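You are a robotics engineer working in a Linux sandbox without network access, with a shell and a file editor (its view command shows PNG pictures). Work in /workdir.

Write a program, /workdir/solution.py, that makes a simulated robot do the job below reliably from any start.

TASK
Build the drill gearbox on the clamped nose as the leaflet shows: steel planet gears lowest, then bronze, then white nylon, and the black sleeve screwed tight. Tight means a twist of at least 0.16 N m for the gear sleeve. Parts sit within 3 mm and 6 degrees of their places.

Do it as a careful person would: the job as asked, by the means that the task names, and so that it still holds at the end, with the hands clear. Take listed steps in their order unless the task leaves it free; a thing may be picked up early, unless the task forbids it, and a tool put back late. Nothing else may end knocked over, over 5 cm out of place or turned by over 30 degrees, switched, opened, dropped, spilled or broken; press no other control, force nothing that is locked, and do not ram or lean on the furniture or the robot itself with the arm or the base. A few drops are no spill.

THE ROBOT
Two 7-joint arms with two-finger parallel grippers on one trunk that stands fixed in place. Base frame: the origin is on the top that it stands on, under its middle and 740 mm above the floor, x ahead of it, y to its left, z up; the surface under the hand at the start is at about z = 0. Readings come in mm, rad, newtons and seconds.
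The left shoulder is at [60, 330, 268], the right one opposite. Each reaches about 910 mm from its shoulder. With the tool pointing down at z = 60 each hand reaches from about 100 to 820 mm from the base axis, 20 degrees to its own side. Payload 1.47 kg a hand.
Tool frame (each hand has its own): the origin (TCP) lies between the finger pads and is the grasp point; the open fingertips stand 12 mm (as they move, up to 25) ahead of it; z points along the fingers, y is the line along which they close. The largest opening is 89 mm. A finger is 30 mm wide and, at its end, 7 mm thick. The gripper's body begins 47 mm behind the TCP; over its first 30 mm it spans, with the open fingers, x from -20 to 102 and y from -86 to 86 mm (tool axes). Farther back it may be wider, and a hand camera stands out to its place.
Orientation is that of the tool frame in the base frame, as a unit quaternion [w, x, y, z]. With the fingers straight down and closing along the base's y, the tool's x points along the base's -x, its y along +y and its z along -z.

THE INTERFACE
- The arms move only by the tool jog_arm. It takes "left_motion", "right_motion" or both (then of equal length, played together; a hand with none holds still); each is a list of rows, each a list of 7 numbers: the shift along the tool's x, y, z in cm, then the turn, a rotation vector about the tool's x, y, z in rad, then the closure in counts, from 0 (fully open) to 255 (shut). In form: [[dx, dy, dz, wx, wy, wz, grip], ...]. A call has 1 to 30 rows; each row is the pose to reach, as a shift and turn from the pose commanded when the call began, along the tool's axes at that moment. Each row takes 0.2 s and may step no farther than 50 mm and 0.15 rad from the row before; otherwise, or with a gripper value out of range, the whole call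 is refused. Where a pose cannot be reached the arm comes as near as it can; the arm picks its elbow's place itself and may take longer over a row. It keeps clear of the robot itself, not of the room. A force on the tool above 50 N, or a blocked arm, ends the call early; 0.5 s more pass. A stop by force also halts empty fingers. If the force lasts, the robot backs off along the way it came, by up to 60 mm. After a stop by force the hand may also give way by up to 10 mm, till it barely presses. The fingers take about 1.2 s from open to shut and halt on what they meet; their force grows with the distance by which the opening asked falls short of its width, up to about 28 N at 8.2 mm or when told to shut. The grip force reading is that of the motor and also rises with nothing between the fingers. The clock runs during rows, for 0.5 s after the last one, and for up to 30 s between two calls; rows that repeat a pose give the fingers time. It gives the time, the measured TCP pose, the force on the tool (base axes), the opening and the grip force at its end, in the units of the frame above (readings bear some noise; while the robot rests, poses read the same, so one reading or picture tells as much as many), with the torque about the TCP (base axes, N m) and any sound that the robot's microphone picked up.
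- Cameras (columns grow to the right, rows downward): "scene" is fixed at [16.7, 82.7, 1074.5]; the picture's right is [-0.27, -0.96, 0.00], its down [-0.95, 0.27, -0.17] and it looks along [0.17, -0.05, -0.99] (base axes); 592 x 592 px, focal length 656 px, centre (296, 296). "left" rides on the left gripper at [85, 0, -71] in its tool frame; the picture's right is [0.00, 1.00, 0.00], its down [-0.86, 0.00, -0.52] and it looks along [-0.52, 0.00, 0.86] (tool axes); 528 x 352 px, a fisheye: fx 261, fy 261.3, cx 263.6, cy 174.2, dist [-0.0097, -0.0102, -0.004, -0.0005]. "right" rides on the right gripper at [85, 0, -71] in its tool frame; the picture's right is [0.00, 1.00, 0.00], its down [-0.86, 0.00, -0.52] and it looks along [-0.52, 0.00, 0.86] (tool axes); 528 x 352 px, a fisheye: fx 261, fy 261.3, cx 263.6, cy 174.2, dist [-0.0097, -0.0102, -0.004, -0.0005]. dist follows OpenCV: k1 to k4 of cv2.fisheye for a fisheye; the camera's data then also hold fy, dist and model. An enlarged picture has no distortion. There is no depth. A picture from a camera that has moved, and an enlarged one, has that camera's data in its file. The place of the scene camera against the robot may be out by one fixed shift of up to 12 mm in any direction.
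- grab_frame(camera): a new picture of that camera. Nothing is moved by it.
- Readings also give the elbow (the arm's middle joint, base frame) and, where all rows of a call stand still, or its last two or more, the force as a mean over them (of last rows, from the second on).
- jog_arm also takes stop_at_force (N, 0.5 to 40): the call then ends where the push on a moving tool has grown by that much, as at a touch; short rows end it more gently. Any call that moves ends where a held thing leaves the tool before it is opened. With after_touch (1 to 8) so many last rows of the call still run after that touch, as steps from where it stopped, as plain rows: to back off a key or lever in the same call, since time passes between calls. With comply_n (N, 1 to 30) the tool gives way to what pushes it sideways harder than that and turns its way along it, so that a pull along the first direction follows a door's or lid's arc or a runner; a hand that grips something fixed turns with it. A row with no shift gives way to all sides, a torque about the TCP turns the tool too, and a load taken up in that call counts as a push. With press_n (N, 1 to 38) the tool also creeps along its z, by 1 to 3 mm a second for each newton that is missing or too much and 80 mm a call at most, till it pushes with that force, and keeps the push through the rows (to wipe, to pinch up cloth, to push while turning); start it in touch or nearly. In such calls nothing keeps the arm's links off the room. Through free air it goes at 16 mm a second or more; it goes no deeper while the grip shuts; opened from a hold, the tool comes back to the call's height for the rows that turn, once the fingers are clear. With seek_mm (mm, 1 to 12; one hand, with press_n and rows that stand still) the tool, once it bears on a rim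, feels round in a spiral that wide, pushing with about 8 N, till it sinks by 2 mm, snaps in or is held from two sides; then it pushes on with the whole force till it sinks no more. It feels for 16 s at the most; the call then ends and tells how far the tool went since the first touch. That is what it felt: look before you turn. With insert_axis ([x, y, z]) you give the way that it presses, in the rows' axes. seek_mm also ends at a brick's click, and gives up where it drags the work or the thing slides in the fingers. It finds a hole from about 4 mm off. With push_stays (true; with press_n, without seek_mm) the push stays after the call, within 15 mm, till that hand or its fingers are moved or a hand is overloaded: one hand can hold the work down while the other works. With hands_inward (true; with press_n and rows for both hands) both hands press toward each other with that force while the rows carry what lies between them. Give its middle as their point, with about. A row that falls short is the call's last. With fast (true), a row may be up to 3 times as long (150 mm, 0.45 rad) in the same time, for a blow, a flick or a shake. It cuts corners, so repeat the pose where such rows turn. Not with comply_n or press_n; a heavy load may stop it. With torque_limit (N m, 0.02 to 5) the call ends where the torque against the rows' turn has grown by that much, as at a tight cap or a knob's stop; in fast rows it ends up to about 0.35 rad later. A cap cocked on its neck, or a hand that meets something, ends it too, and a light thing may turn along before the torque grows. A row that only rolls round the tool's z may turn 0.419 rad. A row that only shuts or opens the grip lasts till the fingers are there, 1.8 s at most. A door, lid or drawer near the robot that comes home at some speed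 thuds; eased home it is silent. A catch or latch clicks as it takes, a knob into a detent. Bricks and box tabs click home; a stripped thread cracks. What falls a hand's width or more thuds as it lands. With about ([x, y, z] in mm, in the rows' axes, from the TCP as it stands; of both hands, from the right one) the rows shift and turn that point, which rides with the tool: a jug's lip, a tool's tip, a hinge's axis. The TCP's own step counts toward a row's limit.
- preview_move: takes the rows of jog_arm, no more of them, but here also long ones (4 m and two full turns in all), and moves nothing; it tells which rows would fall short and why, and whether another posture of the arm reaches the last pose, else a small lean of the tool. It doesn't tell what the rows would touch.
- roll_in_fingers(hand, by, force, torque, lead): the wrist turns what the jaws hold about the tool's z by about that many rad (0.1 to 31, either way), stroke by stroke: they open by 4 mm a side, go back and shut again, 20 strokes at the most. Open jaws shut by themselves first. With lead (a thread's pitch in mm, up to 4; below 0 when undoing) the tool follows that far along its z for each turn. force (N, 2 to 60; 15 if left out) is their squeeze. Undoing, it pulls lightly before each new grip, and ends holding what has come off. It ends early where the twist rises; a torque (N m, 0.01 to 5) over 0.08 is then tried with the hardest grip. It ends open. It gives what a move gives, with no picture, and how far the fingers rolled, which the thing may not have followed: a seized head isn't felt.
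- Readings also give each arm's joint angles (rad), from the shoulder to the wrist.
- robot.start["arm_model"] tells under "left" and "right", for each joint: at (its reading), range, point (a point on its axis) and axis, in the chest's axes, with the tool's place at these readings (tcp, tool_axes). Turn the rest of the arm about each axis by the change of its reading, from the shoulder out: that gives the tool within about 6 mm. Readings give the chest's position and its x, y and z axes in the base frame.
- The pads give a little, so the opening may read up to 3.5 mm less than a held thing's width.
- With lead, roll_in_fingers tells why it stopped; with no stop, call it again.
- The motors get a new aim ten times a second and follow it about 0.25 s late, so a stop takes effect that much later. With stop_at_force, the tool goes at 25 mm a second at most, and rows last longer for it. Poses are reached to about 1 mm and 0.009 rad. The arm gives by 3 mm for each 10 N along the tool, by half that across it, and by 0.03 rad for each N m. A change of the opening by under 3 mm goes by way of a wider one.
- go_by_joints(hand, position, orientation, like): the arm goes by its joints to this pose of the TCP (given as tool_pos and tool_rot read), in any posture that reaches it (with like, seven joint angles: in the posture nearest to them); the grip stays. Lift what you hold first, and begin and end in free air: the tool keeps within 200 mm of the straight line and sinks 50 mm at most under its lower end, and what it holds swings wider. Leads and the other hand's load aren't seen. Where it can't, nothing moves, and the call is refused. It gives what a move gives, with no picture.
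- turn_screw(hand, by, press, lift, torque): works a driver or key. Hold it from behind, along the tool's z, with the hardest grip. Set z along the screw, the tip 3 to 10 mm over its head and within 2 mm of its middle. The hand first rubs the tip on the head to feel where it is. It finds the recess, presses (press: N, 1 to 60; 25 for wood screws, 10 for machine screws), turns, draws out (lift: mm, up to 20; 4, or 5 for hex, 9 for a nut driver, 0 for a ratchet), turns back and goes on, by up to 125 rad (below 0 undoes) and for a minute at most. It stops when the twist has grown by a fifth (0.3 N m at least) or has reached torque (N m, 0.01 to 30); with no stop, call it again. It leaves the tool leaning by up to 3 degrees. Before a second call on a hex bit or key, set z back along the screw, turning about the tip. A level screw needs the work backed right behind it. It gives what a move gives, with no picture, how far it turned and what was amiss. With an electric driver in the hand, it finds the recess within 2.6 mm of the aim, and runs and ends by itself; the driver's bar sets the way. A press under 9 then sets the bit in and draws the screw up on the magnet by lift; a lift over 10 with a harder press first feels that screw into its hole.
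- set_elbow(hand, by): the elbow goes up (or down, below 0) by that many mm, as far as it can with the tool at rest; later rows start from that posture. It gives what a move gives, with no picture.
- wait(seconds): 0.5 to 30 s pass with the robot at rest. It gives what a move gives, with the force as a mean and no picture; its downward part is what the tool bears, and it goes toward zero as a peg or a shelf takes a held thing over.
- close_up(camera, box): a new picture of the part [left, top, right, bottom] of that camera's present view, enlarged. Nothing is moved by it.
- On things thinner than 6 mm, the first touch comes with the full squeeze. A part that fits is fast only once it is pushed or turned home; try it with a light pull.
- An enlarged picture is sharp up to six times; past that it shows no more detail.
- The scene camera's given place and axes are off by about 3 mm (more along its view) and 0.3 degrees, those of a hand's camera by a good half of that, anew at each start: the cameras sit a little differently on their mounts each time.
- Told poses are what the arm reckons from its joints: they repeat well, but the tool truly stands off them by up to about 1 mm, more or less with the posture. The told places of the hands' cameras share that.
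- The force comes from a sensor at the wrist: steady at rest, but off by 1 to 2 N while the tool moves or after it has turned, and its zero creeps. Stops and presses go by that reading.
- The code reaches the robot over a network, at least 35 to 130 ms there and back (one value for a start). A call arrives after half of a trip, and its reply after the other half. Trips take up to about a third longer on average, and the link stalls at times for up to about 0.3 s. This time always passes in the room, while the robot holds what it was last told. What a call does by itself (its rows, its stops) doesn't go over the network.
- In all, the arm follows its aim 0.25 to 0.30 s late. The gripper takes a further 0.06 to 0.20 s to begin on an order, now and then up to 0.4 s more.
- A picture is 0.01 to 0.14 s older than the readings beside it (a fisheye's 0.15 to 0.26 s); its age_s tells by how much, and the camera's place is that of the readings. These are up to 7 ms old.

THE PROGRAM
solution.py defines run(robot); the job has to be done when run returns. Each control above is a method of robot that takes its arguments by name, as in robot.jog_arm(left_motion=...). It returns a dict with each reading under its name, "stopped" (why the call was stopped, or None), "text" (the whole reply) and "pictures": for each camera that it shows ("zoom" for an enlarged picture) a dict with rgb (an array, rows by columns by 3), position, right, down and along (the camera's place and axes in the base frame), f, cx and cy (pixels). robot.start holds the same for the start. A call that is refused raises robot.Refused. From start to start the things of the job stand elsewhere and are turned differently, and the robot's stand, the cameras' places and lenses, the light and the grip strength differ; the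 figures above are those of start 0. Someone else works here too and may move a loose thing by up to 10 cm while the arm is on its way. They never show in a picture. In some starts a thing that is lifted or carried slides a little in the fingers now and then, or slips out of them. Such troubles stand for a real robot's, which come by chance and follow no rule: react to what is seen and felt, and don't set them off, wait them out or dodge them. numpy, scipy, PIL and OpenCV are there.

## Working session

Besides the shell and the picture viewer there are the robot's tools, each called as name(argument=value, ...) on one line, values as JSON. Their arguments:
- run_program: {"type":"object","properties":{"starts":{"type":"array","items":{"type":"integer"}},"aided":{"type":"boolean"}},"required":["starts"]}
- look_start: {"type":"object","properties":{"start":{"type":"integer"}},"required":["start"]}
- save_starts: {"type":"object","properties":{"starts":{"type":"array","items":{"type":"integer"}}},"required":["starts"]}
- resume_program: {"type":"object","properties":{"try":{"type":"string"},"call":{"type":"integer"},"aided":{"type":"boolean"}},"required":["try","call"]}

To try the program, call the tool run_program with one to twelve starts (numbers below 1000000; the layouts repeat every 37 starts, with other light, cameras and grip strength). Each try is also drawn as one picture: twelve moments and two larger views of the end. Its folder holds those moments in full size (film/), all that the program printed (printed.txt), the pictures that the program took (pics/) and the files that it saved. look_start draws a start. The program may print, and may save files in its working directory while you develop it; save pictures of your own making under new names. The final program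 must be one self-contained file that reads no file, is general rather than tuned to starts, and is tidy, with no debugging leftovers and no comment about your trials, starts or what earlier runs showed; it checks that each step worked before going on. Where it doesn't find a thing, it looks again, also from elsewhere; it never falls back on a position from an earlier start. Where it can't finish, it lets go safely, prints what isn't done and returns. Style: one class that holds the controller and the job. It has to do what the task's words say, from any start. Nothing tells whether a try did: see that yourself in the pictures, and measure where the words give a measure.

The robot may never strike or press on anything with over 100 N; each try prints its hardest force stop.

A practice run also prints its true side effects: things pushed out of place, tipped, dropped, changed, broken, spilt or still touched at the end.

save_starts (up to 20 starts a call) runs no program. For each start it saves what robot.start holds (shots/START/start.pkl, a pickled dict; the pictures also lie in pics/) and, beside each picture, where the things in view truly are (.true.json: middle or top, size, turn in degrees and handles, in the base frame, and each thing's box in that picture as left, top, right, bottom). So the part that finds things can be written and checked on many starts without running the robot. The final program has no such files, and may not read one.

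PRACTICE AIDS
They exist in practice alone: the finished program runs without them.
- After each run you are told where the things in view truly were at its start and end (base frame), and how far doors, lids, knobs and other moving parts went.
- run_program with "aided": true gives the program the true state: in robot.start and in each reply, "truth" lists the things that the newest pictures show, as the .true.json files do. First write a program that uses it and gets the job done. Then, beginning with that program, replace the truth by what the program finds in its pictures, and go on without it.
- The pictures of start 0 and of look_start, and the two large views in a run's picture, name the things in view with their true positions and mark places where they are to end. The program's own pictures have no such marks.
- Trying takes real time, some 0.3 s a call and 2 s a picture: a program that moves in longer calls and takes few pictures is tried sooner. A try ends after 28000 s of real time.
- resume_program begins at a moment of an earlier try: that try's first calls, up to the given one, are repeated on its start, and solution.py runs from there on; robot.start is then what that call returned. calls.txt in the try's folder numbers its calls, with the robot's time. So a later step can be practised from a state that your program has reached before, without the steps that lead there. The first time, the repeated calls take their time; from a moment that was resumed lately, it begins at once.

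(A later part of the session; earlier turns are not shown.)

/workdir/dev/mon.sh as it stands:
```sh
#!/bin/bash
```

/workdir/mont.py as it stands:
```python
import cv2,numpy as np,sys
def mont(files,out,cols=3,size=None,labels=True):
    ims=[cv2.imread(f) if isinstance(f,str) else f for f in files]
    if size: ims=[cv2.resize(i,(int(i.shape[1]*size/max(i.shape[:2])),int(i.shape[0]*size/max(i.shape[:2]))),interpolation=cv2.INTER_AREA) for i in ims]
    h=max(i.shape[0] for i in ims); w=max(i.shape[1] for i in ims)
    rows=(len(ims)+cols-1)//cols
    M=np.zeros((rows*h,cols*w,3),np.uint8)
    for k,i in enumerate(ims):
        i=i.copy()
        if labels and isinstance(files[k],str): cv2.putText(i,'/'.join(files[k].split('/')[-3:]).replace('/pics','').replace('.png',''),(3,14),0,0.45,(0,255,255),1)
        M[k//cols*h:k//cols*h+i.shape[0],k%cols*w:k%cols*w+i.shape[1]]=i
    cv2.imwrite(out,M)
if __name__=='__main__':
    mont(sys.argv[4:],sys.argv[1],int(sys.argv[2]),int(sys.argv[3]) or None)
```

```bash
cd /workdir; chmod +x dev/mon.sh; (setsid nohup dev/mon.sh >/dev/null 2>&1 &); for s in 38; do echo "=== $s"; grep -v '^  #' runs/032_start$s/log.txt | cut -c1-170 | head -110; done
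```

```text
=== 38
WALL 04:22:58
FOUND block [305.7 -292.7 -0.0|tilt 0.0 yaw -8] 0.43
FOUND sleeve [285.8 86.5 0.2|tilt 0.5 yaw -1] 0.92 0.85 55
FOUND motor [384.2 -58.7 0.0|tilt 0.1 yaw -5] 0.91 0.85 49
FOUND washer [306.4 -292.1 27.4|tilt 0.9 yaw -0] 1.00 0.85 41
FOUND ring [233.5 175.4 0.3|tilt 0.6 yaw 0] 0.87 0.85 60
FOUND gear [72.0 -147.2 0.0|tilt 0.2 yaw 7] 0.91 0.85 51
FOUND gear [266.4 -145.1 0.0|tilt 0.2 yaw 15] 0.91 0.85 47
FOUND gear [350.6 5.7 0.0|tilt 0.4 yaw 12] 0.91 0.85 49
FOUND gear [414.1 183.3 0.0|tilt 0.2 yaw 0] 0.91 0.85 62
FOUND gear [153.2 -153.6 0.0|tilt 0.2 yaw 1] 0.91 0.85 47
FOUND gear [324.2 -76.2 0.0|tilt 0.3 yaw -2] 0.90 0.85 49
FOUND gear [106.5 -84.7 0.0|tilt 0.2 yaw -0] 0.90 0.85 51
FOUND gear [160.3 16.2 0.0|tilt 0.3 yaw 17] 0.85 0.85 55
FOUND spindle [247.8 -16.0 0.0|tilt 0.3 yaw 68] 0.83 0.77 53
FOUND carrier [183.9 -283.2 3.1|tilt 31.3 yaw -141] 0.87 0.77 39
FOUND gear [324.1 -146.1 0.1|tilt 0.5 yaw 11] 0.82 0.77 49
CONFIRM carrier [217.7 -166.0 29.4|tilt 177.6 yaw 153] 0.70 47
FOUND carrier [217.1 -166.4 29.1|tilt 178.2 yaw 65] 0.77 0.65 67
MISSING [] total 279 mount [ 0.07 -0.02 -0.71] [ 1.88  0.39 -4.63] offset [ 0.17 -0.24  0.  ]
DUMP s00 67
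STEP ('spindle', None) 
plan spindle [247.8 -16.0 0.0|tilt 0.3 yaw 68] 1.7s ('right', 'cost 0.15', '[247.6 -16.0 60.3|tilt 0.3 yaw 45]', 47.0)
refit spindle [247.8 -16.0 0.0|tilt 0.3 yaw 68] -> [247.0 -16.1 0.1|tilt 0.1 yaw 68] 0.84
plan spindle [247.0 -16.1 0.1|tilt 0.1 yaw 68] 0.4s ('right', 'cost 0.12', '[246.9 -16.0 60.4|tilt 0.1 yaw 45]', 47.0)
held spindle [-0.1 -0.1 59.9|tilt 178.8 yaw -23] 0.86
sight nose [219.3 -119.8 0.0|tilt 0.0 yaw 1] 0.93
insert spindle release 6.214285714285714 height 6.37 [-0.1 -0.1 59.9|tilt 178.8 yaw -23]
VERIFY spindle [219.1 -119.7 22.6|tilt 0.3 yaw 63] seat [219.3 -119.8 22.6|tilt 0.0 yaw 0] off 0.17 0.89
took 49 total 329 clock 226 {'jog_arm': 135, 'close_up': 41}
DUMP s01 82
STEP ('gear', 'steel') [[-0.67, -1.06], [-0.42, 0.49], [-0.4, 0.58], [-0.27, -0.58], [-0.51, -1.14], [0.33, 0.87], [-0.49, 0.65], [0.33, 0.53], [0.29, 0.87]]
plan gear [153.2 -153.6 0.0|tilt 0.2 yaw 1] 0.8s ('left', 'cost 0.63', '[153.1 -153.7 28.6|tilt 0.2 yaw -105]', 23.0)
refit gear [153.2 -153.6 0.0|tilt 0.2 yaw 1] -> [153.0 -153.5 0.0|tilt 0.1 yaw 1] 0.97
plan gear [153.0 -153.5 0.0|tilt 0.1 yaw 1] 0.2s ('left', 'cost 0.19', '[153.0 -153.5 28.6|tilt 0.1 yaw -105]', 23.0)
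held gear [-0.6 -0.1 28.6|tilt 179.9 yaw -106] 0.87
sight spindle [219.9 -119.1 22.6|tilt 0.2 yaw 63] 0.87
insert gear release 2.5 height 2.44 [-0.6 -0.1 28.6|tilt 179.9 yaw -106]
sight spindle [219.8 -119.5 22.6|tilt 0.1 yaw 63] 0.85
VERIFY gear [226.1 -107.6 67.0|tilt 0.4 yaw 11] seat [225.8 -107.7 67.0|tilt 0.0 yaw 0] off 0.29 0.97
took 38 total 366 clock 263 {'jog_arm': 161, 'close_up': 44}
DUMP s02 99
STEP ('gear', 'steel') 
plan gear [72.0 -147.2 0.0|tilt 0.2 yaw 7] 1.5s ('left', 'cost 0.99', '[72.1 -147.4 29.4|tilt 15.0 yaw 150]', 23.0)
refit gear [72.0 -147.2 0.0|tilt 0.2 yaw 7] -> [71.9 -147.7 0.0|tilt 0.0 yaw 7] 0.96
plan gear [71.9 -147.7 0.0|tilt 0.0 yaw 7] 1.4s ('left', 'cost 0.94', '[72.0 -147.8 29.4|tilt 15.0 yaw 150]', 23.0)
held gear [7.7 0.6 28.3|tilt 165.1 yaw 143] 0.88
sight spindle [219.7 -119.8 22.6|tilt 0.2 yaw 63] 0.81
insert gear release 2.5 height 3.08 [7.7 0.6 28.3|tilt 165.1 yaw 143]
sight spindle [219.5 -119.7 22.6|tilt 0.3 yaw 63] 0.80
VERIFY gear [206.0 -120.5 67.0|tilt 0.5 yaw 2] seat [206.2 -120.4 67.0|tilt 0.0 yaw 0] off 0.20 0.96
took 48 total 414 clock 301 {'jog_arm': 191, 'close_up': 48}
DUMP s03 115
STEP ('gear', 'steel') 
plan gear [414.1 183.3 0.0|tilt 0.2 yaw 0] 10.6s ('right', 'cost 0.66', '[410.0 179.1 28.6|tilt 0.2 yaw 45]', 23.0)
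refit gear [414.1 183.3 0.0|tilt 0.2 yaw 0] -> [415.0 183.1 0.0|tilt 0.0 yaw 1] 0.95
plan gear [415.0 183.1 0.0|tilt 0.0 yaw 1] 2.7s ('right', 'cost 0.27', '[410.7 178.8 28.6|tilt 0.0 yaw 45]', 23.0)
held gear [7.2 -0.4 29.1|tilt 179.6 yaw 45] 0.86
sight spindle [220.0 -119.9 22.6|tilt 0.0 yaw 63] 0.83
insert gear release 2.5 height 2.84 [7.2 -0.4 29.1|tilt 179.6 yaw 45]
sight spindle [219.9 -120.1 22.7|tilt 0.0 yaw 63] 0.74
VERIFY gear [227.3 -131.3 67.0|tilt 0.2 yaw 8] seat [227.1 -131.2 67.0|tilt 0.0 yaw 0] off 0.18 0.95
took 60 total 475 clock 348 {'jog_arm': 221, 'close_up': 51}
DUMP s04 132
STEP ('carrier', None) 
plan carrier [217.1 -166.4 29.1|tilt 178.2 yaw 65] 5.9s None
plan carrier [183.9 -283.2 3.1|tilt 31.3 yaw -141] 3.3s ('right', 'cost 2.12', '[177.1 -285.6 35.8|tilt 30.5 yaw -14]', 47.0)
refit carrier [183.9 -283.2 3.1|tilt 31.3 yaw -141] -> [185.0 -284.6 2.7|tilt 32.6 yaw -140] 0.62
plan carrier [185.0 -284.6 2.7|tilt 32.6 yaw -140] 3.2s ('right', 'cost 2.24', '[177.4 -286.7 35.3|tilt 29.3 yaw -15]', 47.0)
held carrier [22.0 0.6 26.1|tilt 119.9 yaw 108] 0.59
sight spindle [219.3 -119.5 22.8|tilt 0.2 yaw 51] 0.45
insert carrier release 1.0 height 1.30 [22.0 0.6 26.1|tilt 119.9 yaw 108]
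VERIFY carrier [219.4 -119.6 67.0|tilt 0.4 yaw 61] seat [219.3 -119.5 67.0|tilt 0.0 yaw 0] off 0.14 0.63
took 69 total 543 clock 391 {'jog_arm': 247, 'close_up': 57}
DUMP s05 147
STEP ('gear', 'bronze') 
plan gear [324.1 -146.1 0.1|tilt 0.5 yaw 11] 0.6s ('right', 'cost 0.21', '[323.9 -146.3 28.6|tilt 0.5 yaw 15]', 23.0)
refit gear [324.1 -146.1 0.1|tilt 0.5 yaw 11] -> [322.4 -146.5 0.0|tilt 0.1 yaw 11] 0.94
plan gear [322.4 -146.5 0.0|tilt 0.1 yaw 11] 0.6s ('right', 'cost 0.18', '[322.4 -146.5 28.6|tilt 0.1 yaw 15]', 23.0)
held gear [-0.5 -0.4 28.3|tilt 179.8 yaw 5] 0.89
sight carrier [218.1 -118.5 67.1|tilt 0.1 yaw 61] 0.80
insert gear release 2.5 height 2.60 [-0.5 -0.4 28.3|tilt 179.8 yaw 5]
sight carrier [218.0 -118.5 67.1|tilt 0.1 yaw 60] 0.74
VERIFY gear [204.6 -118.8 79.9|tilt 0.1 yaw -1] seat [204.8 -118.6 79.9|tilt 0.0 yaw 0] off 0.29 0.93
took 41 total 584 clock 422 {'jog_arm': 265, 'close_up': 60}
DUMP s06 162
STEP ('gear', 'bronze') 
plan gear [324.2 -76.2 0.0|tilt 0.3 yaw -2] 3.3s ('right', 'cost 0.33', '[318.3 -77.8 28.6|tilt 0.3 yaw 15]', 23.0)
refit gear [324.2 -76.2 0.0|tilt 0.3 yaw -2] -> [323.0 -76.4 0.0|tilt 0.0 yaw -2] 0.95
plan gear [323.0 -76.4 0.0|tilt 0.0 yaw -2] 4.5s ('right', 'cost 0.37', '[317.2 -78.0 28.6|tilt 0.0 yaw 15]', 23.0)
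held gear [7.6 -0.3 28.7|tilt 179.8 yaw 17] 0.87
sight carrier [218.8 -118.2 67.1|tilt 0.1 yaw 60] 0.88
insert gear release 2.5 height 2.68 [7.6 -0.3 28.7|tilt 179.8 yaw 17]
sight carrier [218.8 -117.8 67.1|tilt 0.1 yaw 58] 0.77
VERIFY gear [225.2 -129.9 79.9|tilt 0.2 yaw -2] seat [225.1 -129.5 79.9|tilt 0.0 yaw 0] off 0.41 0.94
took 45 total 630 clock 453 {'jog_arm': 282, 'close_up': 63}
DUMP s07 177
STEP ('gear', 'bronze') 
plan gear [160.3 16.2 0.0|tilt 0.3 yaw 17] 15.7s ('left', 'cost 0.67', '[157.3 21.3 28.6|tilt 0.3 yaw -60]', 23.0)
refit gear [160.3 16.2 0.0|tilt 0.3 yaw 17] -> [159.3 16.6 0.1|tilt 0.1 yaw 17] 0.98
plan gear [159.3 16.6 0.1|tilt 0.1 yaw 17] 3.4s ('left', 'cost 0.24', '[156.3 21.8 28.7|tilt 0.1 yaw -60]', 23.0)
held gear [5.7 -0.1 28.4|tilt 179.8 yaw -77] 0.86
sight carrier [218.9 -117.8 67.1|tilt 0.1 yaw 58] 0.83
insert gear release 2.5 height 2.22 [5.7 -0.1 28.4|tilt 179.8 yaw -77]
sight carrier [219.0 -118.6 67.1|tilt 0.1 yaw 58] 0.79
VERIFY gear [226.2 -107.3 79.9|tilt 0.3 yaw 18] seat [226.1 -107.4 79.9|tilt 0.0 yaw 0] off 0.22 0.95
took 59 total 689 clock 496 {'jog_arm': 308, 'close_up': 66}
DUMP s08 193
STEP ('carrier', None) 
plan carrier [217.1 -166.4 29.1|tilt 178.2 yaw 65] 8.5s None
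```

```bash
cd /workdir; awk '/DUMP s08/{f=1} f' runs/032_start38/log.txt | cut -c1-250 | head -70; ls runs/032_start38/pics | sed -n '20,40p'; cat dev/v1.py dev/v2.py
```

```text
DUMP s08 193
STEP ('carrier', None) 
plan carrier [217.1 -166.4 29.1|tilt 178.2 yaw 65] 8.5s None
plan carrier [217.1 -166.4 29.1|tilt 178.2 yaw 65] 5.0s None
plan carrier [217.1 -166.4 29.1|tilt 178.2 yaw 65] 16.4s ('left', 'cost 1.71', '[218.3 -171.2 37.5|tilt 13.4 yaw -75]', 47.0)
  #194 jog_ l n11 9.3s [220.3 -182.2 109.3|tilt 13.4 yaw -75] F [0.1, 0.0, 0.3] Tz 0.0 w 46.8 0.0 q3 -0.03 
  #196 jog_ l n4 2.0s [220.3 -182.1 82.7|tilt 13.4 yaw -75] F [-0.1, -0.1, 0.2] Tz -0.02 w 46.8 0.0 q3 -0.02 
refit carrier [217.1 -166.4 29.1|tilt 178.2 yaw 65] -> [218.3 -162.5 26.8|tilt 176.2 yaw 8] 0.39
SETBACK the carrier isn't where it was
  #198 jog_ l n30 3.6s [287.0 646.4 327.8|tilt 0.3 yaw 54] F [0.0, -0.2, 0.4] Tz -0.02 w 46.8 0.1 q3 -0.83 
  #199 jog_ l n4 0.7s [287.1 646.4 327.8|tilt 0.3 yaw 54] F [-0.2, -0.1, 0.5] Tz -0.01 w 46.8 0.0 q3 -0.83 
  #200 jog_ r n19 2.0s [191.8 -201.0 314.5|tilt 15.4 yaw 45] F [-0.6, 3.5, 0.2] Tz -0.11 w 88.5 0.1 q3 0.17 
  #202 jog_ r n10 1.3s [187.9 -71.4 314.9|tilt 15.4 yaw 90] F [-0.5, 1.3, 0.0] Tz -0.02 w 88.5 0.1 q3 0.24 
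  #204 jog_ r n8 1.0s [335.8 -71.4 315.5|tilt 15.5 yaw 90] F [-1.0, 1.7, 0.0] Tz -0.04 w 88.5 0.0 q3 0.09 
  #206 jog_ r n26 2.5s [287.2 -647.4 327.4|tilt 0.1 yaw -55] F [-0.2, 3.5, 0.1] Tz 0.01 w 88.5 0.1 q3 -0.43 
  #207 jog_ l n22 2.2s [116.6 142.7 314.5|tilt 15.5 yaw -60] F [-0.1, 0.2, 0.4] Tz 0.0 w 88.8 0.1 q3 0.16 
  #209 jog_ l n23 2.7s [287.1 646.7 327.6|tilt 0.1 yaw 54] F [0.0, -0.4, 0.2] Tz -0.01 w 88.8 0.1 q3 -0.80 
  #210 jog_ r n28 2.8s [200.0 -221.6 321.1|tilt 19.1 yaw 105] F [0.3, 1.3, 0.0] Tz -0.02 w 88.5 0.1 q3 0.24 
  #212 jog_ r n8 1.1s [167.6 -132.2 339.0|tilt 10.4 yaw 135] F [0.1, -0.4, -0.3] Tz 0.01 w 88.5 0.1 q3 0.25 
  #214 jog_ r n12 1.4s [28.4 101.3 333.0|tilt 17.3 yaw 122] F [0.2, 0.5, -0.3] Tz 0.0 w 88.5 0.0 q3 0.87 ['right hand out of reach, approached as far as the arm can: row 9 (row 9: the arm would meet the other arm; short by 29.0 mm and 0.035 rad)']
  #215 jog_ r n30 1.2s [28.9 101.3 332.9|tilt 17.2 yaw 122] F [0.3, 0.6, -0.2] Tz -0.01 w 88.5 0.2 q3 0.87 ['right hand out of reach, approached as far as the arm can: row 1 (row 1: the arm would meet the other arm; short by 40.0 mm and 0.105 rad)']
  #216 jog_ r n11 0.6s [28.9 101.4 332.9|tilt 17.2 yaw 122] F [0.3, 0.6, -0.3] Tz -0.02 w 88.5 0.0 q3 0.87 ['right hand out of reach, approached as far as the arm can: row 1 (row 1: the arm would meet the other arm; short by 10.0 mm and 0.122 rad)']
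  #217 jog_ r n9 0.6s [28.9 101.4 332.9|tilt 17.2 yaw 122] F [0.3, 0.6, -0.3] Tz -0.02 w 88.5 0.0 q3 0.87 ['right hand out of reach, approached as far as the arm can: row 1 (row 1: the arm would meet the other arm; short by 38.0 mm and 0.052 rad)']
  #218 jog_ r n8 0.5s [28.9 101.4 332.9|tilt 17.2 yaw 122] F [0.4, 0.7, -0.3] Tz -0.03 w 88.5 0.1 q3 0.87 ['right hand out of reach, approached as far as the arm can: row 1 (row 1: the arm would meet the other arm; short by 37.0 mm and 0.105 rad)']
  #219 jog_ r n11 0.7s [28.9 101.4 332.9|tilt 17.2 yaw 122] F [0.4, 0.7, -0.2] Tz -0.03 w 88.5 0.1 q3 0.87 ['right hand out of reach, approached as far as the arm can: row 1 (row 1: the arm would meet the other arm; short by 39.0 mm and 0.035 rad)']
FOUND carrier [217.9 -166.1 7.2|tilt 1.7 yaw 39] 0.85 0.85 213
MISSING [] total 778 mount [ 0.07 -0.02 -0.71] [ 1.88  0.39 -4.63] offset [ 0.17 -0.24  0.  ]
plan carrier [217.9 -166.1 7.2|tilt 1.7 yaw 39] 2.9s ('left', 'cost 0.72', '[217.1 -175.2 38.6|tilt 1.7 yaw -90]', 47.0)
  #220 jog_ r n30 2.1s [28.9 101.4 332.9|tilt 17.2 yaw 122] F [0.3, 0.5, -0.1] Tz -0.02 w 88.5 0.1 q3 0.87 ['right hand out of reach, approached as far as the arm can: row 1 (row 1: the arm would meet the other arm; short by 40.0 mm and 0.105 rad)']
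SETBACK the hand was stopped on its way (out of reach)
plan carrier [217.9 -166.1 7.2|tilt 1.7 yaw 39] 6.0s ('left', 'cost 0.92', '[218.7 -172.5 38.7|tilt 1.7 yaw -75]', 47.0)
  #221 jog_ r n30 2.3s [28.9 101.4 332.9|tilt 17.2 yaw 122] F [0.2, 0.5, -0.2] Tz -0.01 w 88.5 0.1 q3 0.87 ['right hand out of reach, approached as far as the arm can: row 1 (row 1: the arm would meet the other arm; short by 40.0 mm and 0.105 rad)']
SETBACK the hand was stopped on its way (out of reach)
plan carrier [217.9 -166.1 7.2|tilt 1.7 yaw 39] 3.8s ('left', 'cost 0.97', '[221.4 -174.1 38.7|tilt 1.7 yaw -60]', 47.0)
  #222 jog_ r n30 2.6s [28.9 101.4 332.9|tilt 17.2 yaw 122] F [0.3, 0.6, -0.1] Tz -0.01 w 88.5 0.1 q3 0.87 ['right hand out of reach, approached as far as the arm can: row 1 (row 1: the arm would meet the other arm; short by 40.0 mm and 0.105 rad)']
SETBACK the hand was stopped on its way (out of reach)
plan carrier [217.9 -166.1 7.2|tilt 1.7 yaw 39] 4.2s ('left', 'cost 1.01', '[217.1 -166.7 38.7|tilt 1.7 yaw -105]', 47.0)
  #223 jog_ r n30 2.8s [28.9 101.4 332.9|tilt 17.2 yaw 122] F [0.3, 0.5, 0.3] Tz -0.01 w 88.5 0.0 q3 0.87 ['right hand out of reach, approached as far as the arm can: row 1 (row 1: the arm would meet the other arm; short by 40.0 mm and 0.105 rad)']
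SETBACK the hand was stopped on its way (out of reach)
plan carrier [217.9 -166.1 7.2|tilt 1.7 yaw 39] 3.8s ('left', 'cost 1.03', '[218.5 -171.8 38.0|tilt 15.7 yaw -75]', 47.0)
  #224 jog_ r n30 2.6s [28.9 101.4 332.9|tilt 17.2 yaw 122] F [0.3, 0.4, 0.1] Tz -0.01 w 88.5 0.1 q3 0.87 ['right hand out of reach, approached as far as the arm can: row 1 (row 1: the arm would meet the other arm; short by 40.0 mm and 0.105 rad)']
SETBACK the hand was stopped on its way (out of reach)
plan carrier [217.9 -166.1 7.2|tilt 1.7 yaw 39] 4.9s ('left', 'cost 1.07', '[214.1 -171.9 38.6|tilt 1.7 yaw -120]', 47.0)
  #225 jog_ r n30 2.6s [28.9 101.4 332.9|tilt 17.2 yaw 122] F [0.3, 0.6, 0.1] Tz -0.01 w 88.5 0.1 q3 0.87 ['right hand out of reach, approached as far as the arm can: row 1 (row 1: the arm would meet the other arm; short by 40.0 mm and 0.105 rad)']
SETBACK the hand was stopped on its way (out of reach)
plan carrier [217.9 -166.1 7.2|tilt 1.7 yaw 39] 6.6s ('left', 'cost 1.17', '[209.0 -174.8 38.4|tilt 1.7 yaw -135]', 47.0)
  #226 jog_ r n30 2.7s [28.9 101.4 332.9|tilt 17.2 yaw 122] F [0.2, 0.5, -0.2] Tz 0.0 w 88.5 0.0 q3 0.87 ['right hand out of reach, approached as far as the arm can: row 1 (row 1: the arm would meet the other arm; short by 40.0 mm and 0.105 rad)']
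SETBACK the hand was stopped on its way (out of reach)
plan carrier [217.9 -166.1 7.2|tilt 1.7 yaw 39] 3.4s ('left', 'cost 1.23', '[209.0 -174.8 38.4|tilt 1.7 yaw 45]', 47.0)
  #227 jog_ r n30 2.8s [28.9 101.4 332.9|tilt 17.2 yaw 122] F [0.2, 0.5, 0.0] Tz 0.0 w 88.5 0.0 q3 0.87 ['right hand out of reach, approached as far as the arm can: row 1 (row 1: the arm would meet the other arm; short by 40.0 mm and 0.105 rad)']
SETBACK the hand was stopped on its way (out of reach)
plan carrier [217.9 -166.1 7.2|tilt 1.7 yaw 39] 4.0s ('left', 'cost 1.33', '[222.7 -176.2 36.4|tilt 15.3 yaw -60]', 47.0)
  #228 jog_ r n30 3.0s [28.9 101.4 332.9|tilt 17.2 yaw 122] F [0.4, 0.4, 0.3] Tz -0.02 w 88.5 0.0 q3 0.87 ['right hand out of reach, approached as far as the arm can: row 1 (row 1: the arm would meet the other arm; short by 40.0 mm and 0.105 rad)']
SETBACK the hand was stopped on its way (out of reach)
plan carrier [217.9 -166.1 7.2|tilt 1.7 yaw 39] 4.7s ('left', 'cost 1.49', '[214.1 -171.9 38.6|tilt 1.7 yaw 60]', 47.0)
  #229 jog_ r n30 2.9s [28.9 101.4 332.9|tilt 17.2 yaw 122] F [0.4, 0.5, 0.4] Tz -0.02 w 88.5 0.1 q3 0.87 ['right hand out of reach, approached as far as the arm can: row 1 (row 1: the arm would meet the other arm; short by 40.0 mm and 0.105 rad)']
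SETBACK the hand was stopped on its way (out of reach)
plan carrier [217.9 -166.1 7.2|tilt 1.7 yaw 39] 6.9s ('right', 'cost 1.59', '[224.9 -179.9 33.0|tilt 30.3 yaw -59]', 47.0)
  #230 jog_ r n30 4.7s [28.9 101.4 332.9|tilt 17.2 yaw 122] F [0.3, 0.6, 0.3] Tz -0.02 w 47.5 0.0 q3 0.87 ['right hand out of reach, approached as far as the arm can: row 1 (row 1: the arm would meet the other arm; short by 31.0 mm and 0.122 rad)']
SETBACK the hand was stopped on its way (out of reach)
took 175 total 864 clock 630 {'jog_arm': 375, 'close_up': 73}
  #231 jog_ r n30 1.8s [28.9 101.4 332.9|tilt 17.2 yaw 122] F [0.3, 0.3, 0.3] Tz -0.02 w 47.5 0.1 q3 0.87 ['right hand out of reach, approached as far as the arm can: row 1 (row 1: the arm would meet the other arm; short by 40.0 mm and 0.105 rad)']
030_zoom.png
032_zoom.json
032_zoom.png
035_zoom.json
035_zoom.png
037_zoom.json
037_zoom.png
040_zoom.json
040_zoom.png
046_zoom.json
046_zoom.png
048_zoom.json
048_zoom.png
051_zoom.json
051_zoom.png
053_zoom.json
053_zoom.png
056_zoom.json
056_zoom.png
058_zoom.json
058_zoom.png
from off import *
V=load(sys.argv[1]); ns=[n for n in V if int(sys.argv[2])<=n<=int(sys.argv[3])]
print(ns)
ims=[cv2.resize(show(V[n],[]),(400,400)) for n in ns[:12]]
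while len(ims)%4: ims.append(0*ims[0])
cv2.imwrite('/tmp/o.png',np.vstack([np.hstack(ims[i:i+4]) for i in range(0,len(ims),4)]))
from kin import *
run=sys.argv[1]; V=load(run); b=fromdump(run,'s00')
P=np.array([float(a) for a in sys.argv[2:5]]); R=float(sys.argv[5])
ims=[]
for n,v in V.items():
    if n>int(sys.argv[6]): break
    p=project(v,P)
    if in_picture(v,p,5):
        s=scale_at(v,P); im=show(v,[(t.shape,t.pose) for t in b.things if t.kind not in('leaflet','tray')],s=1,spacing=4)
        M=np.float32([[150/(R*s),0,150-p[0]*150/(R*s)],[0,150/(R*s),150-p[1]*150/(R*s)]])
        im=cv2.warpAffine(im,M,(300,300),flags=cv2.INTER_CUBIC); cv2.putText(im,'%d s%.1f'%(n,s),(3,14),0,.5,(0,255,255),1); ims.append(im)
ims=ims[:15]
while len(ims)%5: ims.append(0*ims[0])
cv2.imwrite('/tmp/o.png',np.vstack([np.hstack(ims[i:i+5]) for i in range(0,len(ims),5)]))
```

```bash
cd /workdir; for s in 39 40 46 63; do echo "=== $s"; grep -v '^  #' runs/032_start$s/log.txt | grep -E "FOUND (carrier|motor|spindle|sleeve|ring)|CONFIRM|GONE|MISSING|SETBACK|None$|plan (carrier|motor)|refit (carrier|motor)" | cut -c1-150 | uniq | head -40; done
```

```text
=== 39
FOUND sleeve [282.2 32.2 0.2|tilt 0.5 yaw -0] 0.94 0.85 61
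FOUND spindle [370.9 10.1 0.1|tilt 0.8 yaw 41] 0.88 0.85 61
FOUND ring [122.0 -179.5 0.1|tilt 0.2 yaw 1] 0.86 0.85 53
FOUND motor [145.3 -403.2 25.6|tilt 95.4 yaw 66] 0.96 0.77 43
FOUND carrier [380.8 -387.8 3.1|tilt 30.9 yaw 158] 0.85 0.77 39
FOUND carrier [297.6 -68.4 0.1|tilt 0.6 yaw 103] 0.85 0.77 55
MISSING [] total 252 mount [ 1.96  0.01 -2.93] [ 2.03  0.4  -2.65] offset [ 0.63 -0.16  0.  ]
plan carrier [297.6 -68.4 0.1|tilt 0.6 yaw 103] 0.3s ('left', 'cost 0.12', '[297.3 -68.3 31.7|tilt 0.6 yaw 60]', 47.0)
refit carrier [297.6 -68.4 0.1|tilt 0.6 yaw 103] -> [297.8 -68.3 0.0|tilt 0.1 yaw 103] 0.82
plan carrier [297.8 -68.3 0.0|tilt 0.1 yaw 103] 0.8s ('left', 'cost 0.09', '[297.8 -68.3 31.6|tilt 0.1 yaw 60]', 47.0)
plan carrier [380.8 -387.8 3.1|tilt 30.9 yaw 158] 2.9s ('right', 'cost 1.78', '[387.6 -382.1 32.3|tilt 15.1 yaw 101]', 47.0)
refit carrier [380.8 -387.8 3.1|tilt 30.9 yaw 158] -> [378.5 -390.5 -2.3|tilt 29.4 yaw 156] 0.75
plan carrier [378.5 -390.5 -2.3|tilt 29.4 yaw 156] 0.2s None
plan carrier [378.5 -390.5 -2.3|tilt 29.4 yaw 156] 0.1s None
SETBACK the carrier can't be reached
plan carrier [378.5 -390.5 -2.3|tilt 29.4 yaw 156] 0.1s None
SETBACK the carrier can't be reached
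plan carrier [378.5 -390.5 -2.3|tilt 29.4 yaw 156] 0.1s None
SETBACK the carrier can't be reached
plan carrier [378.5 -390.5 -2.3|tilt 29.4 yaw 156] 0.1s None
SETBACK the carrier can't be reached
plan carrier [378.5 -390.5 -2.3|tilt 29.4 yaw 156] 0.1s None
SETBACK the carrier can't be reached
plan carrier [378.5 -390.5 -2.3|tilt 29.4 yaw 156] 0.1s None
SETBACK the carrier can't be reached
plan carrier [378.5 -390.5 -2.3|tilt 29.4 yaw 156] 0.1s None
SETBACK the carrier can't be reached
plan carrier [378.5 -390.5 -2.3|tilt 29.4 yaw 156] 0.1s None
SETBACK the carrier can't be reached
plan carrier [378.5 -390.5 -2.3|tilt 29.4 yaw 156] 0.1s None
SETBACK the carrier can't be reached
plan carrier [378.5 -390.5 -2.3|tilt 29.4 yaw 156] 0.1s None
SETBACK the carrier can't be reached
plan carrier [378.5 -390.5 -2.3|tilt 29.4 yaw 156] 0.1s None
SETBACK the carrier can't be reached
plan carrier [378.5 -390.5 -2.3|tilt 29.4 yaw 156] 0.1s None
SETBACK the carrier can't be reached
=== 40
FOUND sleeve [280.0 438.9 0.3|tilt 0.5 yaw 2] 0.93 0.85 63
FOUND motor [287.8 17.7 0.0|tilt 0.2 yaw 3] 0.88 0.85 45
FOUND ring [311.3 195.8 0.3|tilt 0.6 yaw -5] 0.84 0.77 49
FOUND spindle [400.7 104.9 0.0|tilt 0.4 yaw 87] 0.83 0.77 51
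FOUND carrier [102.5 111.0 0.0|tilt 0.4 yaw 55] 0.78 0.77 53
CONFIRM carrier [122.9 -27.3 23.2|tilt 168.4 yaw 79] 0.68 43
FOUND carrier [126.9 -22.7 0.1|tilt 0.7 yaw 56] 0.75 0.65 65
MISSING ['gear'] total 266 mount [ 0.66 -1.09  0.18] [ 2.67 -0.63 -2.4 ] offset [-0.26  0.85  0.  ]
MISSING ['gear'] total 346 mount [ 0.66 -1.09  0.18] [ 2.67 -0.63 -2.4 ] offset [-0.26  0.85  0.  ]
MISSING [] total 396 mount [ 0.66 -1.09  0.18] [ 2.67 -0.63 -2.4 ] offset [-0.26  0.85  0.  ]
SETBACK the hand was stopped on its way (stopped in row 8 (right hand): the held thing left the tool; the commanded pose is now the measured one)
MISSING ['gear'] total 532 mount [ 0.66 -1.09  0.18] [ 2.67 -0.63 -2.4 ] offset [-0.26  0.85  0.  ]
MISSING [] total 628 mount [ 0.66 -1.09  0.18] [ 2.67 -0.63 -2.4 ] offset [-0.26  0.85  0.  ]
plan carrier [126.9 -22.7 0.1|tilt 0.7 yaw 56] 0.6s ('right', 'cost 0.76', '[137.2 -17.1 31.6|tilt 0.7 yaw -150]', 47.0)
refit carrier [126.9 -22.7 0.1|tilt 0.7 yaw 56] -> [127.7 -22.5 -0.0|tilt 0.1 yaw 56] 0.79
plan carrier [127.7 -22.5 -0.0|tilt 0.1 yaw 56] 0.5s ('right', 'cost 0.66', '[137.7 -16.7 31.5|tilt 0.1 yaw -150]', 47.0)
plan carrier [102.5 111.0 0.0|tilt 0.4 yaw 55] 0.4s ('right', 'cost 0.08', '[102.3 111.0 31.6|tilt 0.4 yaw 165]', 47.0)
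refit carrier [102.5 111.0 0.0|tilt 0.4 yaw 55] -> [102.3 112.5 0.0|tilt 0.2 yaw 55] 0.80
plan carrier [102.3 112.5 0.0|tilt 0.2 yaw 55] 0.3s ('right', 'cost 0.09', '[102.2 112.4 31.6|tilt 0.2 yaw 165]', 47.0)
SETBACK the hand was stopped on its way (stopped in row 23 (left hand): the held thing left the tool; the commanded pose is now the measured one)
MISSING ['gear'] total 1065 mount [ 0.66 -1.09  0.18] [ 2.67 -0.63 -2.4 ] offset [-0.26  0.85  0.  ]
CONFIRM gear [295.0 72.6 6.7|tilt 89.6 yaw 32] 0.62 392
MISSING [] total 1118 mount [ 0.66 -1.09  0.18] [ 2.67 -0.63 -2.4 ] offset [-0.26  0.85  0.  ]
plan gear [294.1 72.1 6.7|tilt 89.6 yaw 31] 0.7s None
refit motor [287.8 17.7 0.0|tilt 0.2 yaw 3] -> [288.9 14.5 0.0|tilt 0.2 yaw -0] 0.87
MISSING [] total 1202 mount [ 0.66 -1.09  0.18] [ 2.67 -0.63 -2.4 ] offset [-0.26  0.85  0.  ]
plan washer [218.3 80.4 102.3|tilt 5.6 yaw -1] 3.6s None
=== 46
FOUND sleeve [310.4 130.2 0.1|tilt 0.3 yaw 1] 0.92 0.85 52
FOUND ring [45.3 154.9 0.0|tilt 0.1 yaw 1] 0.87 0.85 54
FOUND carrier [402.4 -53.3 0.1|tilt 0.7 yaw 11] 0.86 0.85 46
FOUND motor [196.1 -85.5 22.7|tilt 81.8 yaw -85] 0.90 0.77 44
CONFIRM carrier [303.4 15.6 0.2|tilt 2.0 yaw 102] 0.77 46
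FOUND carrier [303.3 14.6 21.9|tilt 179.3 yaw 90] 0.79 0.65 60
CONFIRM spindle [196.5 19.5 5.8|tilt 72.2 yaw 100] 0.68 48
FOUND spindle [196.8 19.4 5.6|tilt 71.6 yaw 99] 0.72 0.65 62
MISSING [] total 278 mount [-1.34  0.2   1.66] [-0.75  0.21 -2.27] offset [-0.74  0.31  0.  ]
plan carrier [402.4 -53.3 0.1|tilt 0.7 yaw 11] 1.0s ('left', 'cost 0.16', '[402.8 -53.4 31.7|tilt 0.7 yaw 45]', 47.0)
GONE carrier [402.4 -53.3 0.1|tilt 0.7 yaw 11] 124
FOUND carrier [380.6 -116.7 0.0|tilt 0.1 yaw 12] 0.84 0.8 124
SETBACK the carrier isn't where it was
plan carrier [380.6 -116.7 0.0|tilt 0.1 yaw 12] 1.1s ('left', 'cost 0.17', '[380.6 -116.7 31.6|tilt 0.1 yaw 45]', 47.0)
refit carrier [380.6 -116.7 0.0|tilt 0.1 yaw 12] -> [380.7 -116.2 0.0|tilt 0.1 yaw 11] 0.91
plan carrier [380.7 -116.2 0.0|tilt 0.1 yaw 11] 0.8s ('left', 'cost 0.14', '[380.7 -116.1 31.6|tilt 0.1 yaw 45]', 47.0)
plan carrier [303.3 14.6 21.9|tilt 179.3 yaw 90] 3.7s None
plan carrier [303.3 14.6 21.9|tilt 179.3 yaw 90] 11.8s ('right', 'cost 2.67', '[311.9 9.6 29.4|tilt 44.3 yaw -30]', 47.0)
refit carrier [303.3 14.6 21.9|tilt 179.3 yaw 90] -> [303.8 14.9 21.8|tilt 179.2 yaw 49] 0.53
plan carrier [303.8 14.9 21.8|tilt 179.2 yaw 49] 9.6s ('right', 'cost 3.24', '[313.3 5.4 27.8|tilt 60.7 yaw 134]', 47.0)
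refit carrier [303.8 14.9 21.8|tilt 179.2 yaw 49] -> [301.3 16.3 15.4|tilt 179.8 yaw 50] 0.73
=== 63
FOUND sleeve [251.9 280.2 0.1|tilt 0.3 yaw -1] 0.92 0.85 61
FOUND motor [366.7 -51.4 0.1|tilt 0.6 yaw -4] 0.83 0.77 45
FOUND spindle [314.4 34.5 0.1|tilt 1.0 yaw 41] 0.83 0.77 49
FOUND carrier [175.8 -273.1 22.3|tilt 177.8 yaw 129] 0.86 0.77 37
FOUND carrier [227.6 -130.5 0.1|tilt 0.7 yaw 71] 0.84 0.77 47
CONFIRM ring [248.1 -219.8 37.0|tilt 90.8 yaw 35] 0.77 39
CONFIRM ring [250.5 -251.5 37.1|tilt 90.9 yaw 17] 0.76 39
CONFIRM ring [378.5 -164.5 36.5|tilt 86.1 yaw 22] 0.72 41
CONFIRM ring [198.9 -168.1 36.5|tilt 84.7 yaw -21] 0.63 43
CONFIRM ring [423.5 -214.3 38.8|tilt 93.2 yaw -10] 0.59 41
MISSING ['ring', 'gear'] total 309 mount [ 0.73 -0.72  0.42] [-0.63  0.63 -1.44] offset [0.71 0.21 0.  ]
FOUND ring [151.6 23.1 0.2|tilt 0.5 yaw 4] 0.86 0.85 102
MISSING [] total 386 mount [ 0.73 -0.72  0.42] [-0.63  0.63 -1.44] offset [0.71 0.21 0.  ]
plan gear [78.4 14.9 0.1|tilt 0.6 yaw 15] 1.5s None
plan gear [78.4 14.9 0.1|tilt 0.6 yaw 15] 1.4s None
plan gear [78.4 14.9 0.1|tilt 0.6 yaw 15] 1.8s None
plan gear [78.4 14.9 0.1|tilt 0.6 yaw 15] 2.9s None
plan gear [78.4 14.9 0.1|tilt 0.6 yaw 15] 1.8s None
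plan gear [78.4 14.9 0.1|tilt 0.6 yaw 15] 1.4s None
plan gear [78.4 14.9 0.1|tilt 0.6 yaw 15] 2.4s None
plan gear [78.4 14.9 0.1|tilt 0.6 yaw 15] 1.7s None
SETBACK the gear can't be reached
plan gear [78.4 14.9 0.1|tilt 0.6 yaw 15] 0.9s None
plan gear [78.4 14.9 0.1|tilt 0.6 yaw 15] 0.7s None
plan gear [78.4 14.9 0.1|tilt 0.6 yaw 15] 0.6s None
SETBACK the gear can't be reached
plan gear [78.4 14.9 0.1|tilt 0.6 yaw 15] 0.7s None
plan gear [78.4 14.9 0.1|tilt 0.6 yaw 15] 1.5s None
plan gear [78.4 14.9 0.1|tilt 0.6 yaw 15] 0.9s None
SETBACK the gear can't be reached
plan gear [78.4 14.9 0.1|tilt 0.6 yaw 15] 0.6s None
plan gear [78.4 14.9 0.1|tilt 0.6 yaw 15] 1.0s None
plan gear [78.4 14.9 0.1|tilt 0.6 yaw 15] 2.2s None
SETBACK the gear can't be reached
plan gear [78.4 14.9 0.1|tilt 0.6 yaw 15] 1.6s None
plan gear [78.4 14.9 0.1|tilt 0.6 yaw 15] 1.3s None
plan gear [78.4 14.9 0.1|tilt 0.6 yaw 15] 0.7s None
SETBACK the gear can't be reached
plan gear [78.4 14.9 0.1|tilt 0.6 yaw 15] 0.6s None
plan gear [78.4 14.9 0.1|tilt 0.6 yaw 15] 0.7s None
```

```bash
cd /workdir; cat tools_truth.py; cat dev/kin.py dev/off.py dev/g2.py; ls dev
```

```text
import json,glob,numpy as np
def truth(i):
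    out=[]
    for f in sorted(glob.glob(f'/workdir/shots/{i}/pics/*.true.json')):
        for t in json.load(open(f))['things']:
            if not any(o['name']==t['name'] and o['centre']==t['centre'] for o in out): out.append(t)
    return out
if __name__=='__main__':
  for i in range(37):
    T=truth(i)
    print('==',i,len(T))
    for t in T:
        if 'planet gear' in t['name'] and t['tilt']==0 and t['centre'][2]==5: continue
        print('   ',t['name'],t['centre'],'yaw',t['yaw'],'tilt',t['tilt'],t['foot_top_z'],[k for k in t if k not in('name','centre','size','yaw','tilt','foot_top_z','box')] or '')
"""offline kinematic robot: follows commands exactly, no pictures"""
from off import *
class Kin(GearboxBuilder):
    rows=0
    def setpose(self,hand,T):
        q=solve(self.arms[hand],T)[0][0]; x,y,z,w=Rotation.from_matrix(T[:3,:3]).as_quat()
        self.readings={**self.readings,hand+'_tool_pos':T[:3,3]+self.offset[hand],hand+'_tool_rot':[w,x,y,z],hand+'_joint angles':q}
        self.commanded[hand]=T
    def setw(self,hand):
        w=np.interp(self.order[hand],[0,50,100,150,200,230,255],[88.8,72.2,54,36.6,18.9,8.1,-.8])
        if self.order[hand]==255: w=self.wanted
        self.readings={**self.readings,hand+'_gripper_width':w}
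    def follow(self,hand,poses,rest=0,**g):
        poses=list(poses); prev=self.commanded[hand]
        for p in poses:
            d=inverse(prev)@p; assert length(d[:3,3])<50 and length(turn_of(d))<.15,('step',length(d[:3,3]),length(turn_of(d))); prev=p
        self.rows+=len(poses)+rest; self.setpose(hand,poses[-1]); self.setw(hand)
    def grip(self,hand,width): self.order[hand]=closure(width); self.setw(hand)
    def pick(self,thing,grasp): self.wanted=thing.shape.width; super().pick(thing,grasp)
    def picture(self,hand,point,radius): return None
def fromdump(run,name):
    i=int(run.split('start')[1]); b=Kin(SimpleNamespace(start=pickle.load(open(f'/workdir/shots/{i%37}/start.pkl','rb'))))
    d=pickle.load(open(f'/workdir/runs/{run}/{name}.pkl','rb')); r=d.pop('readings',None); b.__dict__.update(d); b.floor=ABOVE_PARTS
    for t in b.things+[t for t in b.load.values() if t]: t.shape=SHAPES[t.kind]
    for h in HANDS: b.setpose(h,b.commanded[h]); b.order[h]=0; b.setw(h)
    return b
import sys,glob,pickle,json,time,os
sys.path.insert(0,'/workdir')
from core import *
import core
from mont import mont
np.set_printoptions(precision=2,suppress=True,linewidth=200)
def load(run):
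    out={}
    pngs=sorted(glob.glob(f'/workdir/runs/{run}/pics/*zoom*.png'),key=lambda f:int(os.path.basename(f).split('_')[0]))
    pk=sorted(glob.glob(f'/workdir/runs/{run}/v*.pkl'),key=lambda f:int(os.path.basename(f)[1:-4]))
    pngs=pngs[len(pngs)-len(pk):]
    for f,g in zip(pk,pngs):
        d=pickle.load(open(f,'rb'))
        v=SimpleNamespace(rgb=np.float32(cv2.imread(g)[...,::-1]),eye=d['eye'],axes=d['axes'],f=d['f'],centre=d['centre'],tool=d['tool'],hand=gripper(round(d['width'])),fields={},side=d['hand'],point=d['point'],truth=d.get('truth'),n=int(os.path.basename(f)[1:-4]),png=g,width=d['width'],links=d.get('links'))
        out[v.n]=v
    return out
def show(v,items,s=1.0,gamma=1.0,text=None,spacing=1.0):
    im=np.uint8(255*(v.rgb[...,::-1]/255)**gamma); im=cv2.resize(im,None,fx=s,fy=s,interpolation=cv2.INTER_CUBIC)
    for it in items:
        shape,pose=it[:2]; col=it[2] if len(it)>2 else (0,0,255)
        pts,_=outline(v,shape,pose,spacing,[(v.hand,v.tool)])
        for p in (project(v,pts)+.5)*s:
            if 0<=p[0]<im.shape[1] and 0<=p[1]<im.shape[0]: im[int(p[1]):int(p[1])+1+(s>1),int(p[0]):int(p[0])+1+(s>1)]=col
    cv2.putText(im,str(getattr(v,'n',''))+' '+(text or ''),(3,14),0,.5,(0,255,255),1)
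    return im
def P6(T): return '[%.2f %.2f %.2f|tilt %.1f yaw %.1f]'%(*T[:3,3],np.degrees(tilt_of(T)),np.degrees(np.arctan2(T[1,0],T[0,0])))
def LOG(*a): print(*a)
core.LOG=LOG; core.P6=P6
def builder(i):
    return GearboxBuilder(SimpleNamespace(start=pickle.load(open(f'/workdir/shots/{i%37}/start.pkl','rb'))))
from kin import *
import re
def logged(run,pat):
    """(view, words, pose) of log lines"""
    V=load(run); n=0; out=[]
    for l in open(f'/workdir/runs/{run}/log.txt'):
        m=re.match(r'  #(\d+)',l)
        if m: n=int(m[1])
        elif re.match(pat,l) and n+1 in V:
            p=re.findall(r'\[([-\d.]+) ([-\d.]+) ([-\d.]+)\|tilt ([-\d.]+) yaw ([-\d.]+)\]',l)
            p=[float(a) for a in p[1 if l.startswith('refit') else 0]]
            out.append((V[n+1],l.split(),frame(p[:3],Z*np.radians(p[4]))))
    return out
def crop(v,items,P,R,size=400,text='',gamma=.6,spacing=.8):
    p=project(v,P); k=size/2/(R*scale_at(v,P)); im=show(v,items,s=k,spacing=spacing,gamma=gamma); c=(p+.5)*k
    im=cv2.warpAffine(im,np.float32([[1,0,size/2-c[0]],[0,1,size/2-c[1]]]),(size,size)); cv2.putText(im,'%d %s'%(v.n,text),(3,14),0,.5,(0,255,255),1); return im
def sheet(ims,c=4):
    ims=list(ims)
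    while len(ims)%c: ims.append(0*ims[0])
    cv2.imwrite('/tmp/o.png',np.vstack([np.hstack(ims[i:i+c]) for i in range(0,len(ims),c)]))
if __name__=='__main__':
    ims=[]
    for v,w,T in logged('030_start8','(refit|sight|VERIFY) (carrier|spindle)'):
        if float(w[-1])<.69:
            sh=SHAPES[w[1]]; pose,s=locate(v,sh,[T],spread(1,.5),[2,2,.1,.004,.004,.3])
            ims.append(crop(v,[(sh,pose)],apply(T,Z*sh.solids[2].top),24,text=w[0]+' '+w[-1]))
    sheet(ims[:12])
aid.py
base.py
det.py
dims.py
e1.py
e10.py
e11.py
e12.py
e13.py
e14.py
e2.py
e3.py
e4.py
e5.py
e6.py
e7.py
e8.py
e9.py
fit1.py
full.py
g1.py
g2.py
g3.py
g4.py
g5.py
g6.py
g7.py
grip.py
k1.py
k2.py
kin.py
mast.py
meas.py
mon.sh
names.py
off.py
rect.py
rect2.py
rep.sh
st.py
sub.py
t1.py
t2.py
t3.py
t4.py
t5.py
t6.py
t7.py
t8.py
t9.py
trace.py
v1.py
v2.py
```

```bash
cd /workdir; awk '/DUMP s13/{f=1} f' runs/032_start40/log.txt | cut -c1-220 | head -40; grep -h -A3 -E "insert washer" runs/03[012]*/log.txt | grep -E "insert|VERIFY|NOT" | cut -c1-200; grep -h -E "(VERIFY|NOT SEATED).*washer|VERIFY washer" runs/03[012]*/log.txt
```

```text
DUMP s13 465
STEP ('washer', None) 
plan washer [262.2 -88.0 27.1|tilt 0.4 yaw -1] 0.8s ('left', 'cost 0.32', '[262.2 -87.9 48.4|tilt 0.4 yaw -135]', 53.0)
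  #466 jog_ l n8 1.3s [261.4 -88.3 104.9|tilt 0.5 yaw -135] F [0.2, -0.3, -0.2] Tz -0.01 w 53.0 0.1 q3 0.16 
  #468 jog_ l n4 3.7s [261.6 -88.4 82.0|tilt 0.5 yaw -135] F [0.0, -0.2, -0.2] Tz -0.02 w 53.0 0.1 q3 0.16 
refit washer [262.2 -88.0 27.1|tilt 0.4 yaw -1] -> [263.2 -89.5 27.0|tilt 0.2 yaw 0] 0.88
plan washer [263.2 -89.5 27.0|tilt 0.2 yaw 0] 0.8s ('left', 'cost 0.31', '[263.3 -89.4 48.3|tilt 0.2 yaw -135]', 53.0)
  #470 jog_ l n2 0.8s [262.3 -90.3 57.8|tilt 0.1 yaw -135] F [-0.1, -0.3, -0.2] Tz -0.02 w 53.0 0.1 q3 0.15 
  #471 jog_ l n3 0.6s [262.3 -89.9 47.8|tilt 0.1 yaw -135] F [-0.2, 0.0, 0.1] Tz 0.01 w 53.0 0.1 q3 0.15 
  #472 jog_ l n1 1.3s [262.3 -89.9 47.9|tilt 0.1 yaw -135] F [-0.1, 0.2, 0.2] Tz 0.01 w 42.2 22.0 q3 0.15 
  #473 jog_ l n5 1.3s [262.4 -89.7 92.1|tilt 0.1 yaw -135] F [0.0, 0.2, -0.4] Tz 0.0 w 42.2 22.0 q3 0.17 
  #474 jog_ l n9 2.1s [218.2 77.4 150.9|tilt 0.1 yaw -121] F [0.2, 0.5, 0.6] Tz 0.01 w 42.2 21.6 q3 0.07 
held washer [-1.3 -0.5 21.1|tilt 178.3 yaw -135] 0.73
sight ring [219.8 79.2 62.1|tilt 0.3 yaw -0] 0.62
  #476 jog_ l n4 2.4s [217.9 78.4 129.3|tilt 1.7 yaw -121] F [-0.1, 0.7, 1.5] Tz 0.0 w 42.2 21.7 q3 0.05 
  #477 jog_ l n3 3.4s [217.9 78.4 130.1|tilt 1.7 yaw -121] F [0.1, -0.1, 0.0] Tz 0.0 w 42.2 21.6 q3 0.05 
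insert washer release 6.5 height 5.82 [-1.3 -0.5 21.1|tilt 178.3 yaw -135]
  #478 jog_ l n1 1.0s [217.9 78.4 130.0|tilt 1.7 yaw -121] F [-0.1, 0.0, 0.1] Tz 0.01 w 50.3 0.1 q3 0.05 
  #479 jog_ l n6 0.9s [216.7 77.9 155.4|tilt 1.7 yaw -121] F [0.1, 0.0, 0.0] Tz 0.0 w 50.3 0.0 q3 0.05 
VERIFY washer [218.0 79.9 103.2|tilt 4.9 yaw -9] seat [219.8 79.2 103.2|tilt 0.0 yaw 0] off 1.89 0.78
NOT SEATED? [218.3 80.4 102.3|tilt 5.6 yaw -1] 0.79 False
plan washer [218.3 80.4 102.3|tilt 5.6 yaw -1] 3.6s None
took 37 total 1302 clock 1165 {'jog_arm': 695, 'close_up': 128}
insert washer release 5.214285714285714 height 6.08 [-0.2 0.1 22.4|tilt 179.5 yaw 166]
VERIFY washer [219.5 -21.3 103.2|tilt 2.0 yaw 0] seat [219.3 -21.4 103.2|tilt 0.0 yaw 0] off 0.32 0.92
insert washer release 5.857142857142858 height 5.86 [-2.0 -0.6 21.7|tilt 179.1 yaw -126]
VERIFY washer [221.5 -21.9 103.2|tilt 1.8 yaw -10] seat [220.9 -21.2 103.2|tilt 0.0 yaw 0] off 0.97 0.73
insert washer release 6.5 height 5.82 [-1.3 -0.5 21.1|tilt 178.3 yaw -135]
VERIFY washer [218.0 79.9 103.2|tilt 4.9 yaw -9] seat [219.8 79.2 103.2|tilt 0.0 yaw 0] off 1.89 0.78
insert washer release 5.214285714285714 height 5.18 [-0.5 -0.2 22.0|tilt 178.4 yaw -48]
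VERIFY washer [219.9 79.1 103.2|tilt 1.4 yaw 8] seat [220.4 79.0 103.2|tilt 0.0 yaw 0] off 0.50 0.83
insert washer release 5.857142857142858 height 6.18 [-0.5 -1.4 21.9|tilt 179.4 yaw 59]
VERIFY washer [220.2 -19.2 103.1|tilt 1.8 yaw 3] seat [220.1 -19.6 103.2|tilt 0.0 yaw 0] off 0.45 0.82
VERIFY washer [219.5 -21.3 103.2|tilt 2.0 yaw 0] seat [219.3 -21.4 103.2|tilt 0.0 yaw 0] off 0.32 0.92
VERIFY washer [221.5 -21.9 103.2|tilt 1.8 yaw -10] seat [220.9 -21.2 103.2|tilt 0.0 yaw 0] off 0.97 0.73
VERIFY washer [218.0 79.9 103.2|tilt 4.9 yaw -9] seat [219.8 79.2 103.2|tilt 0.0 yaw 0] off 1.89 0.78
VERIFY washer [219.9 79.1 103.2|tilt 1.4 yaw 8] seat [220.4 79.0 103.2|tilt 0.0 yaw 0] off 0.50 0.83
VERIFY washer [220.2 -19.2 103.1|tilt 1.8 yaw 3] seat [220.1 -19.6 103.2|tilt 0.0 yaw 0] off 0.45 0.82
```

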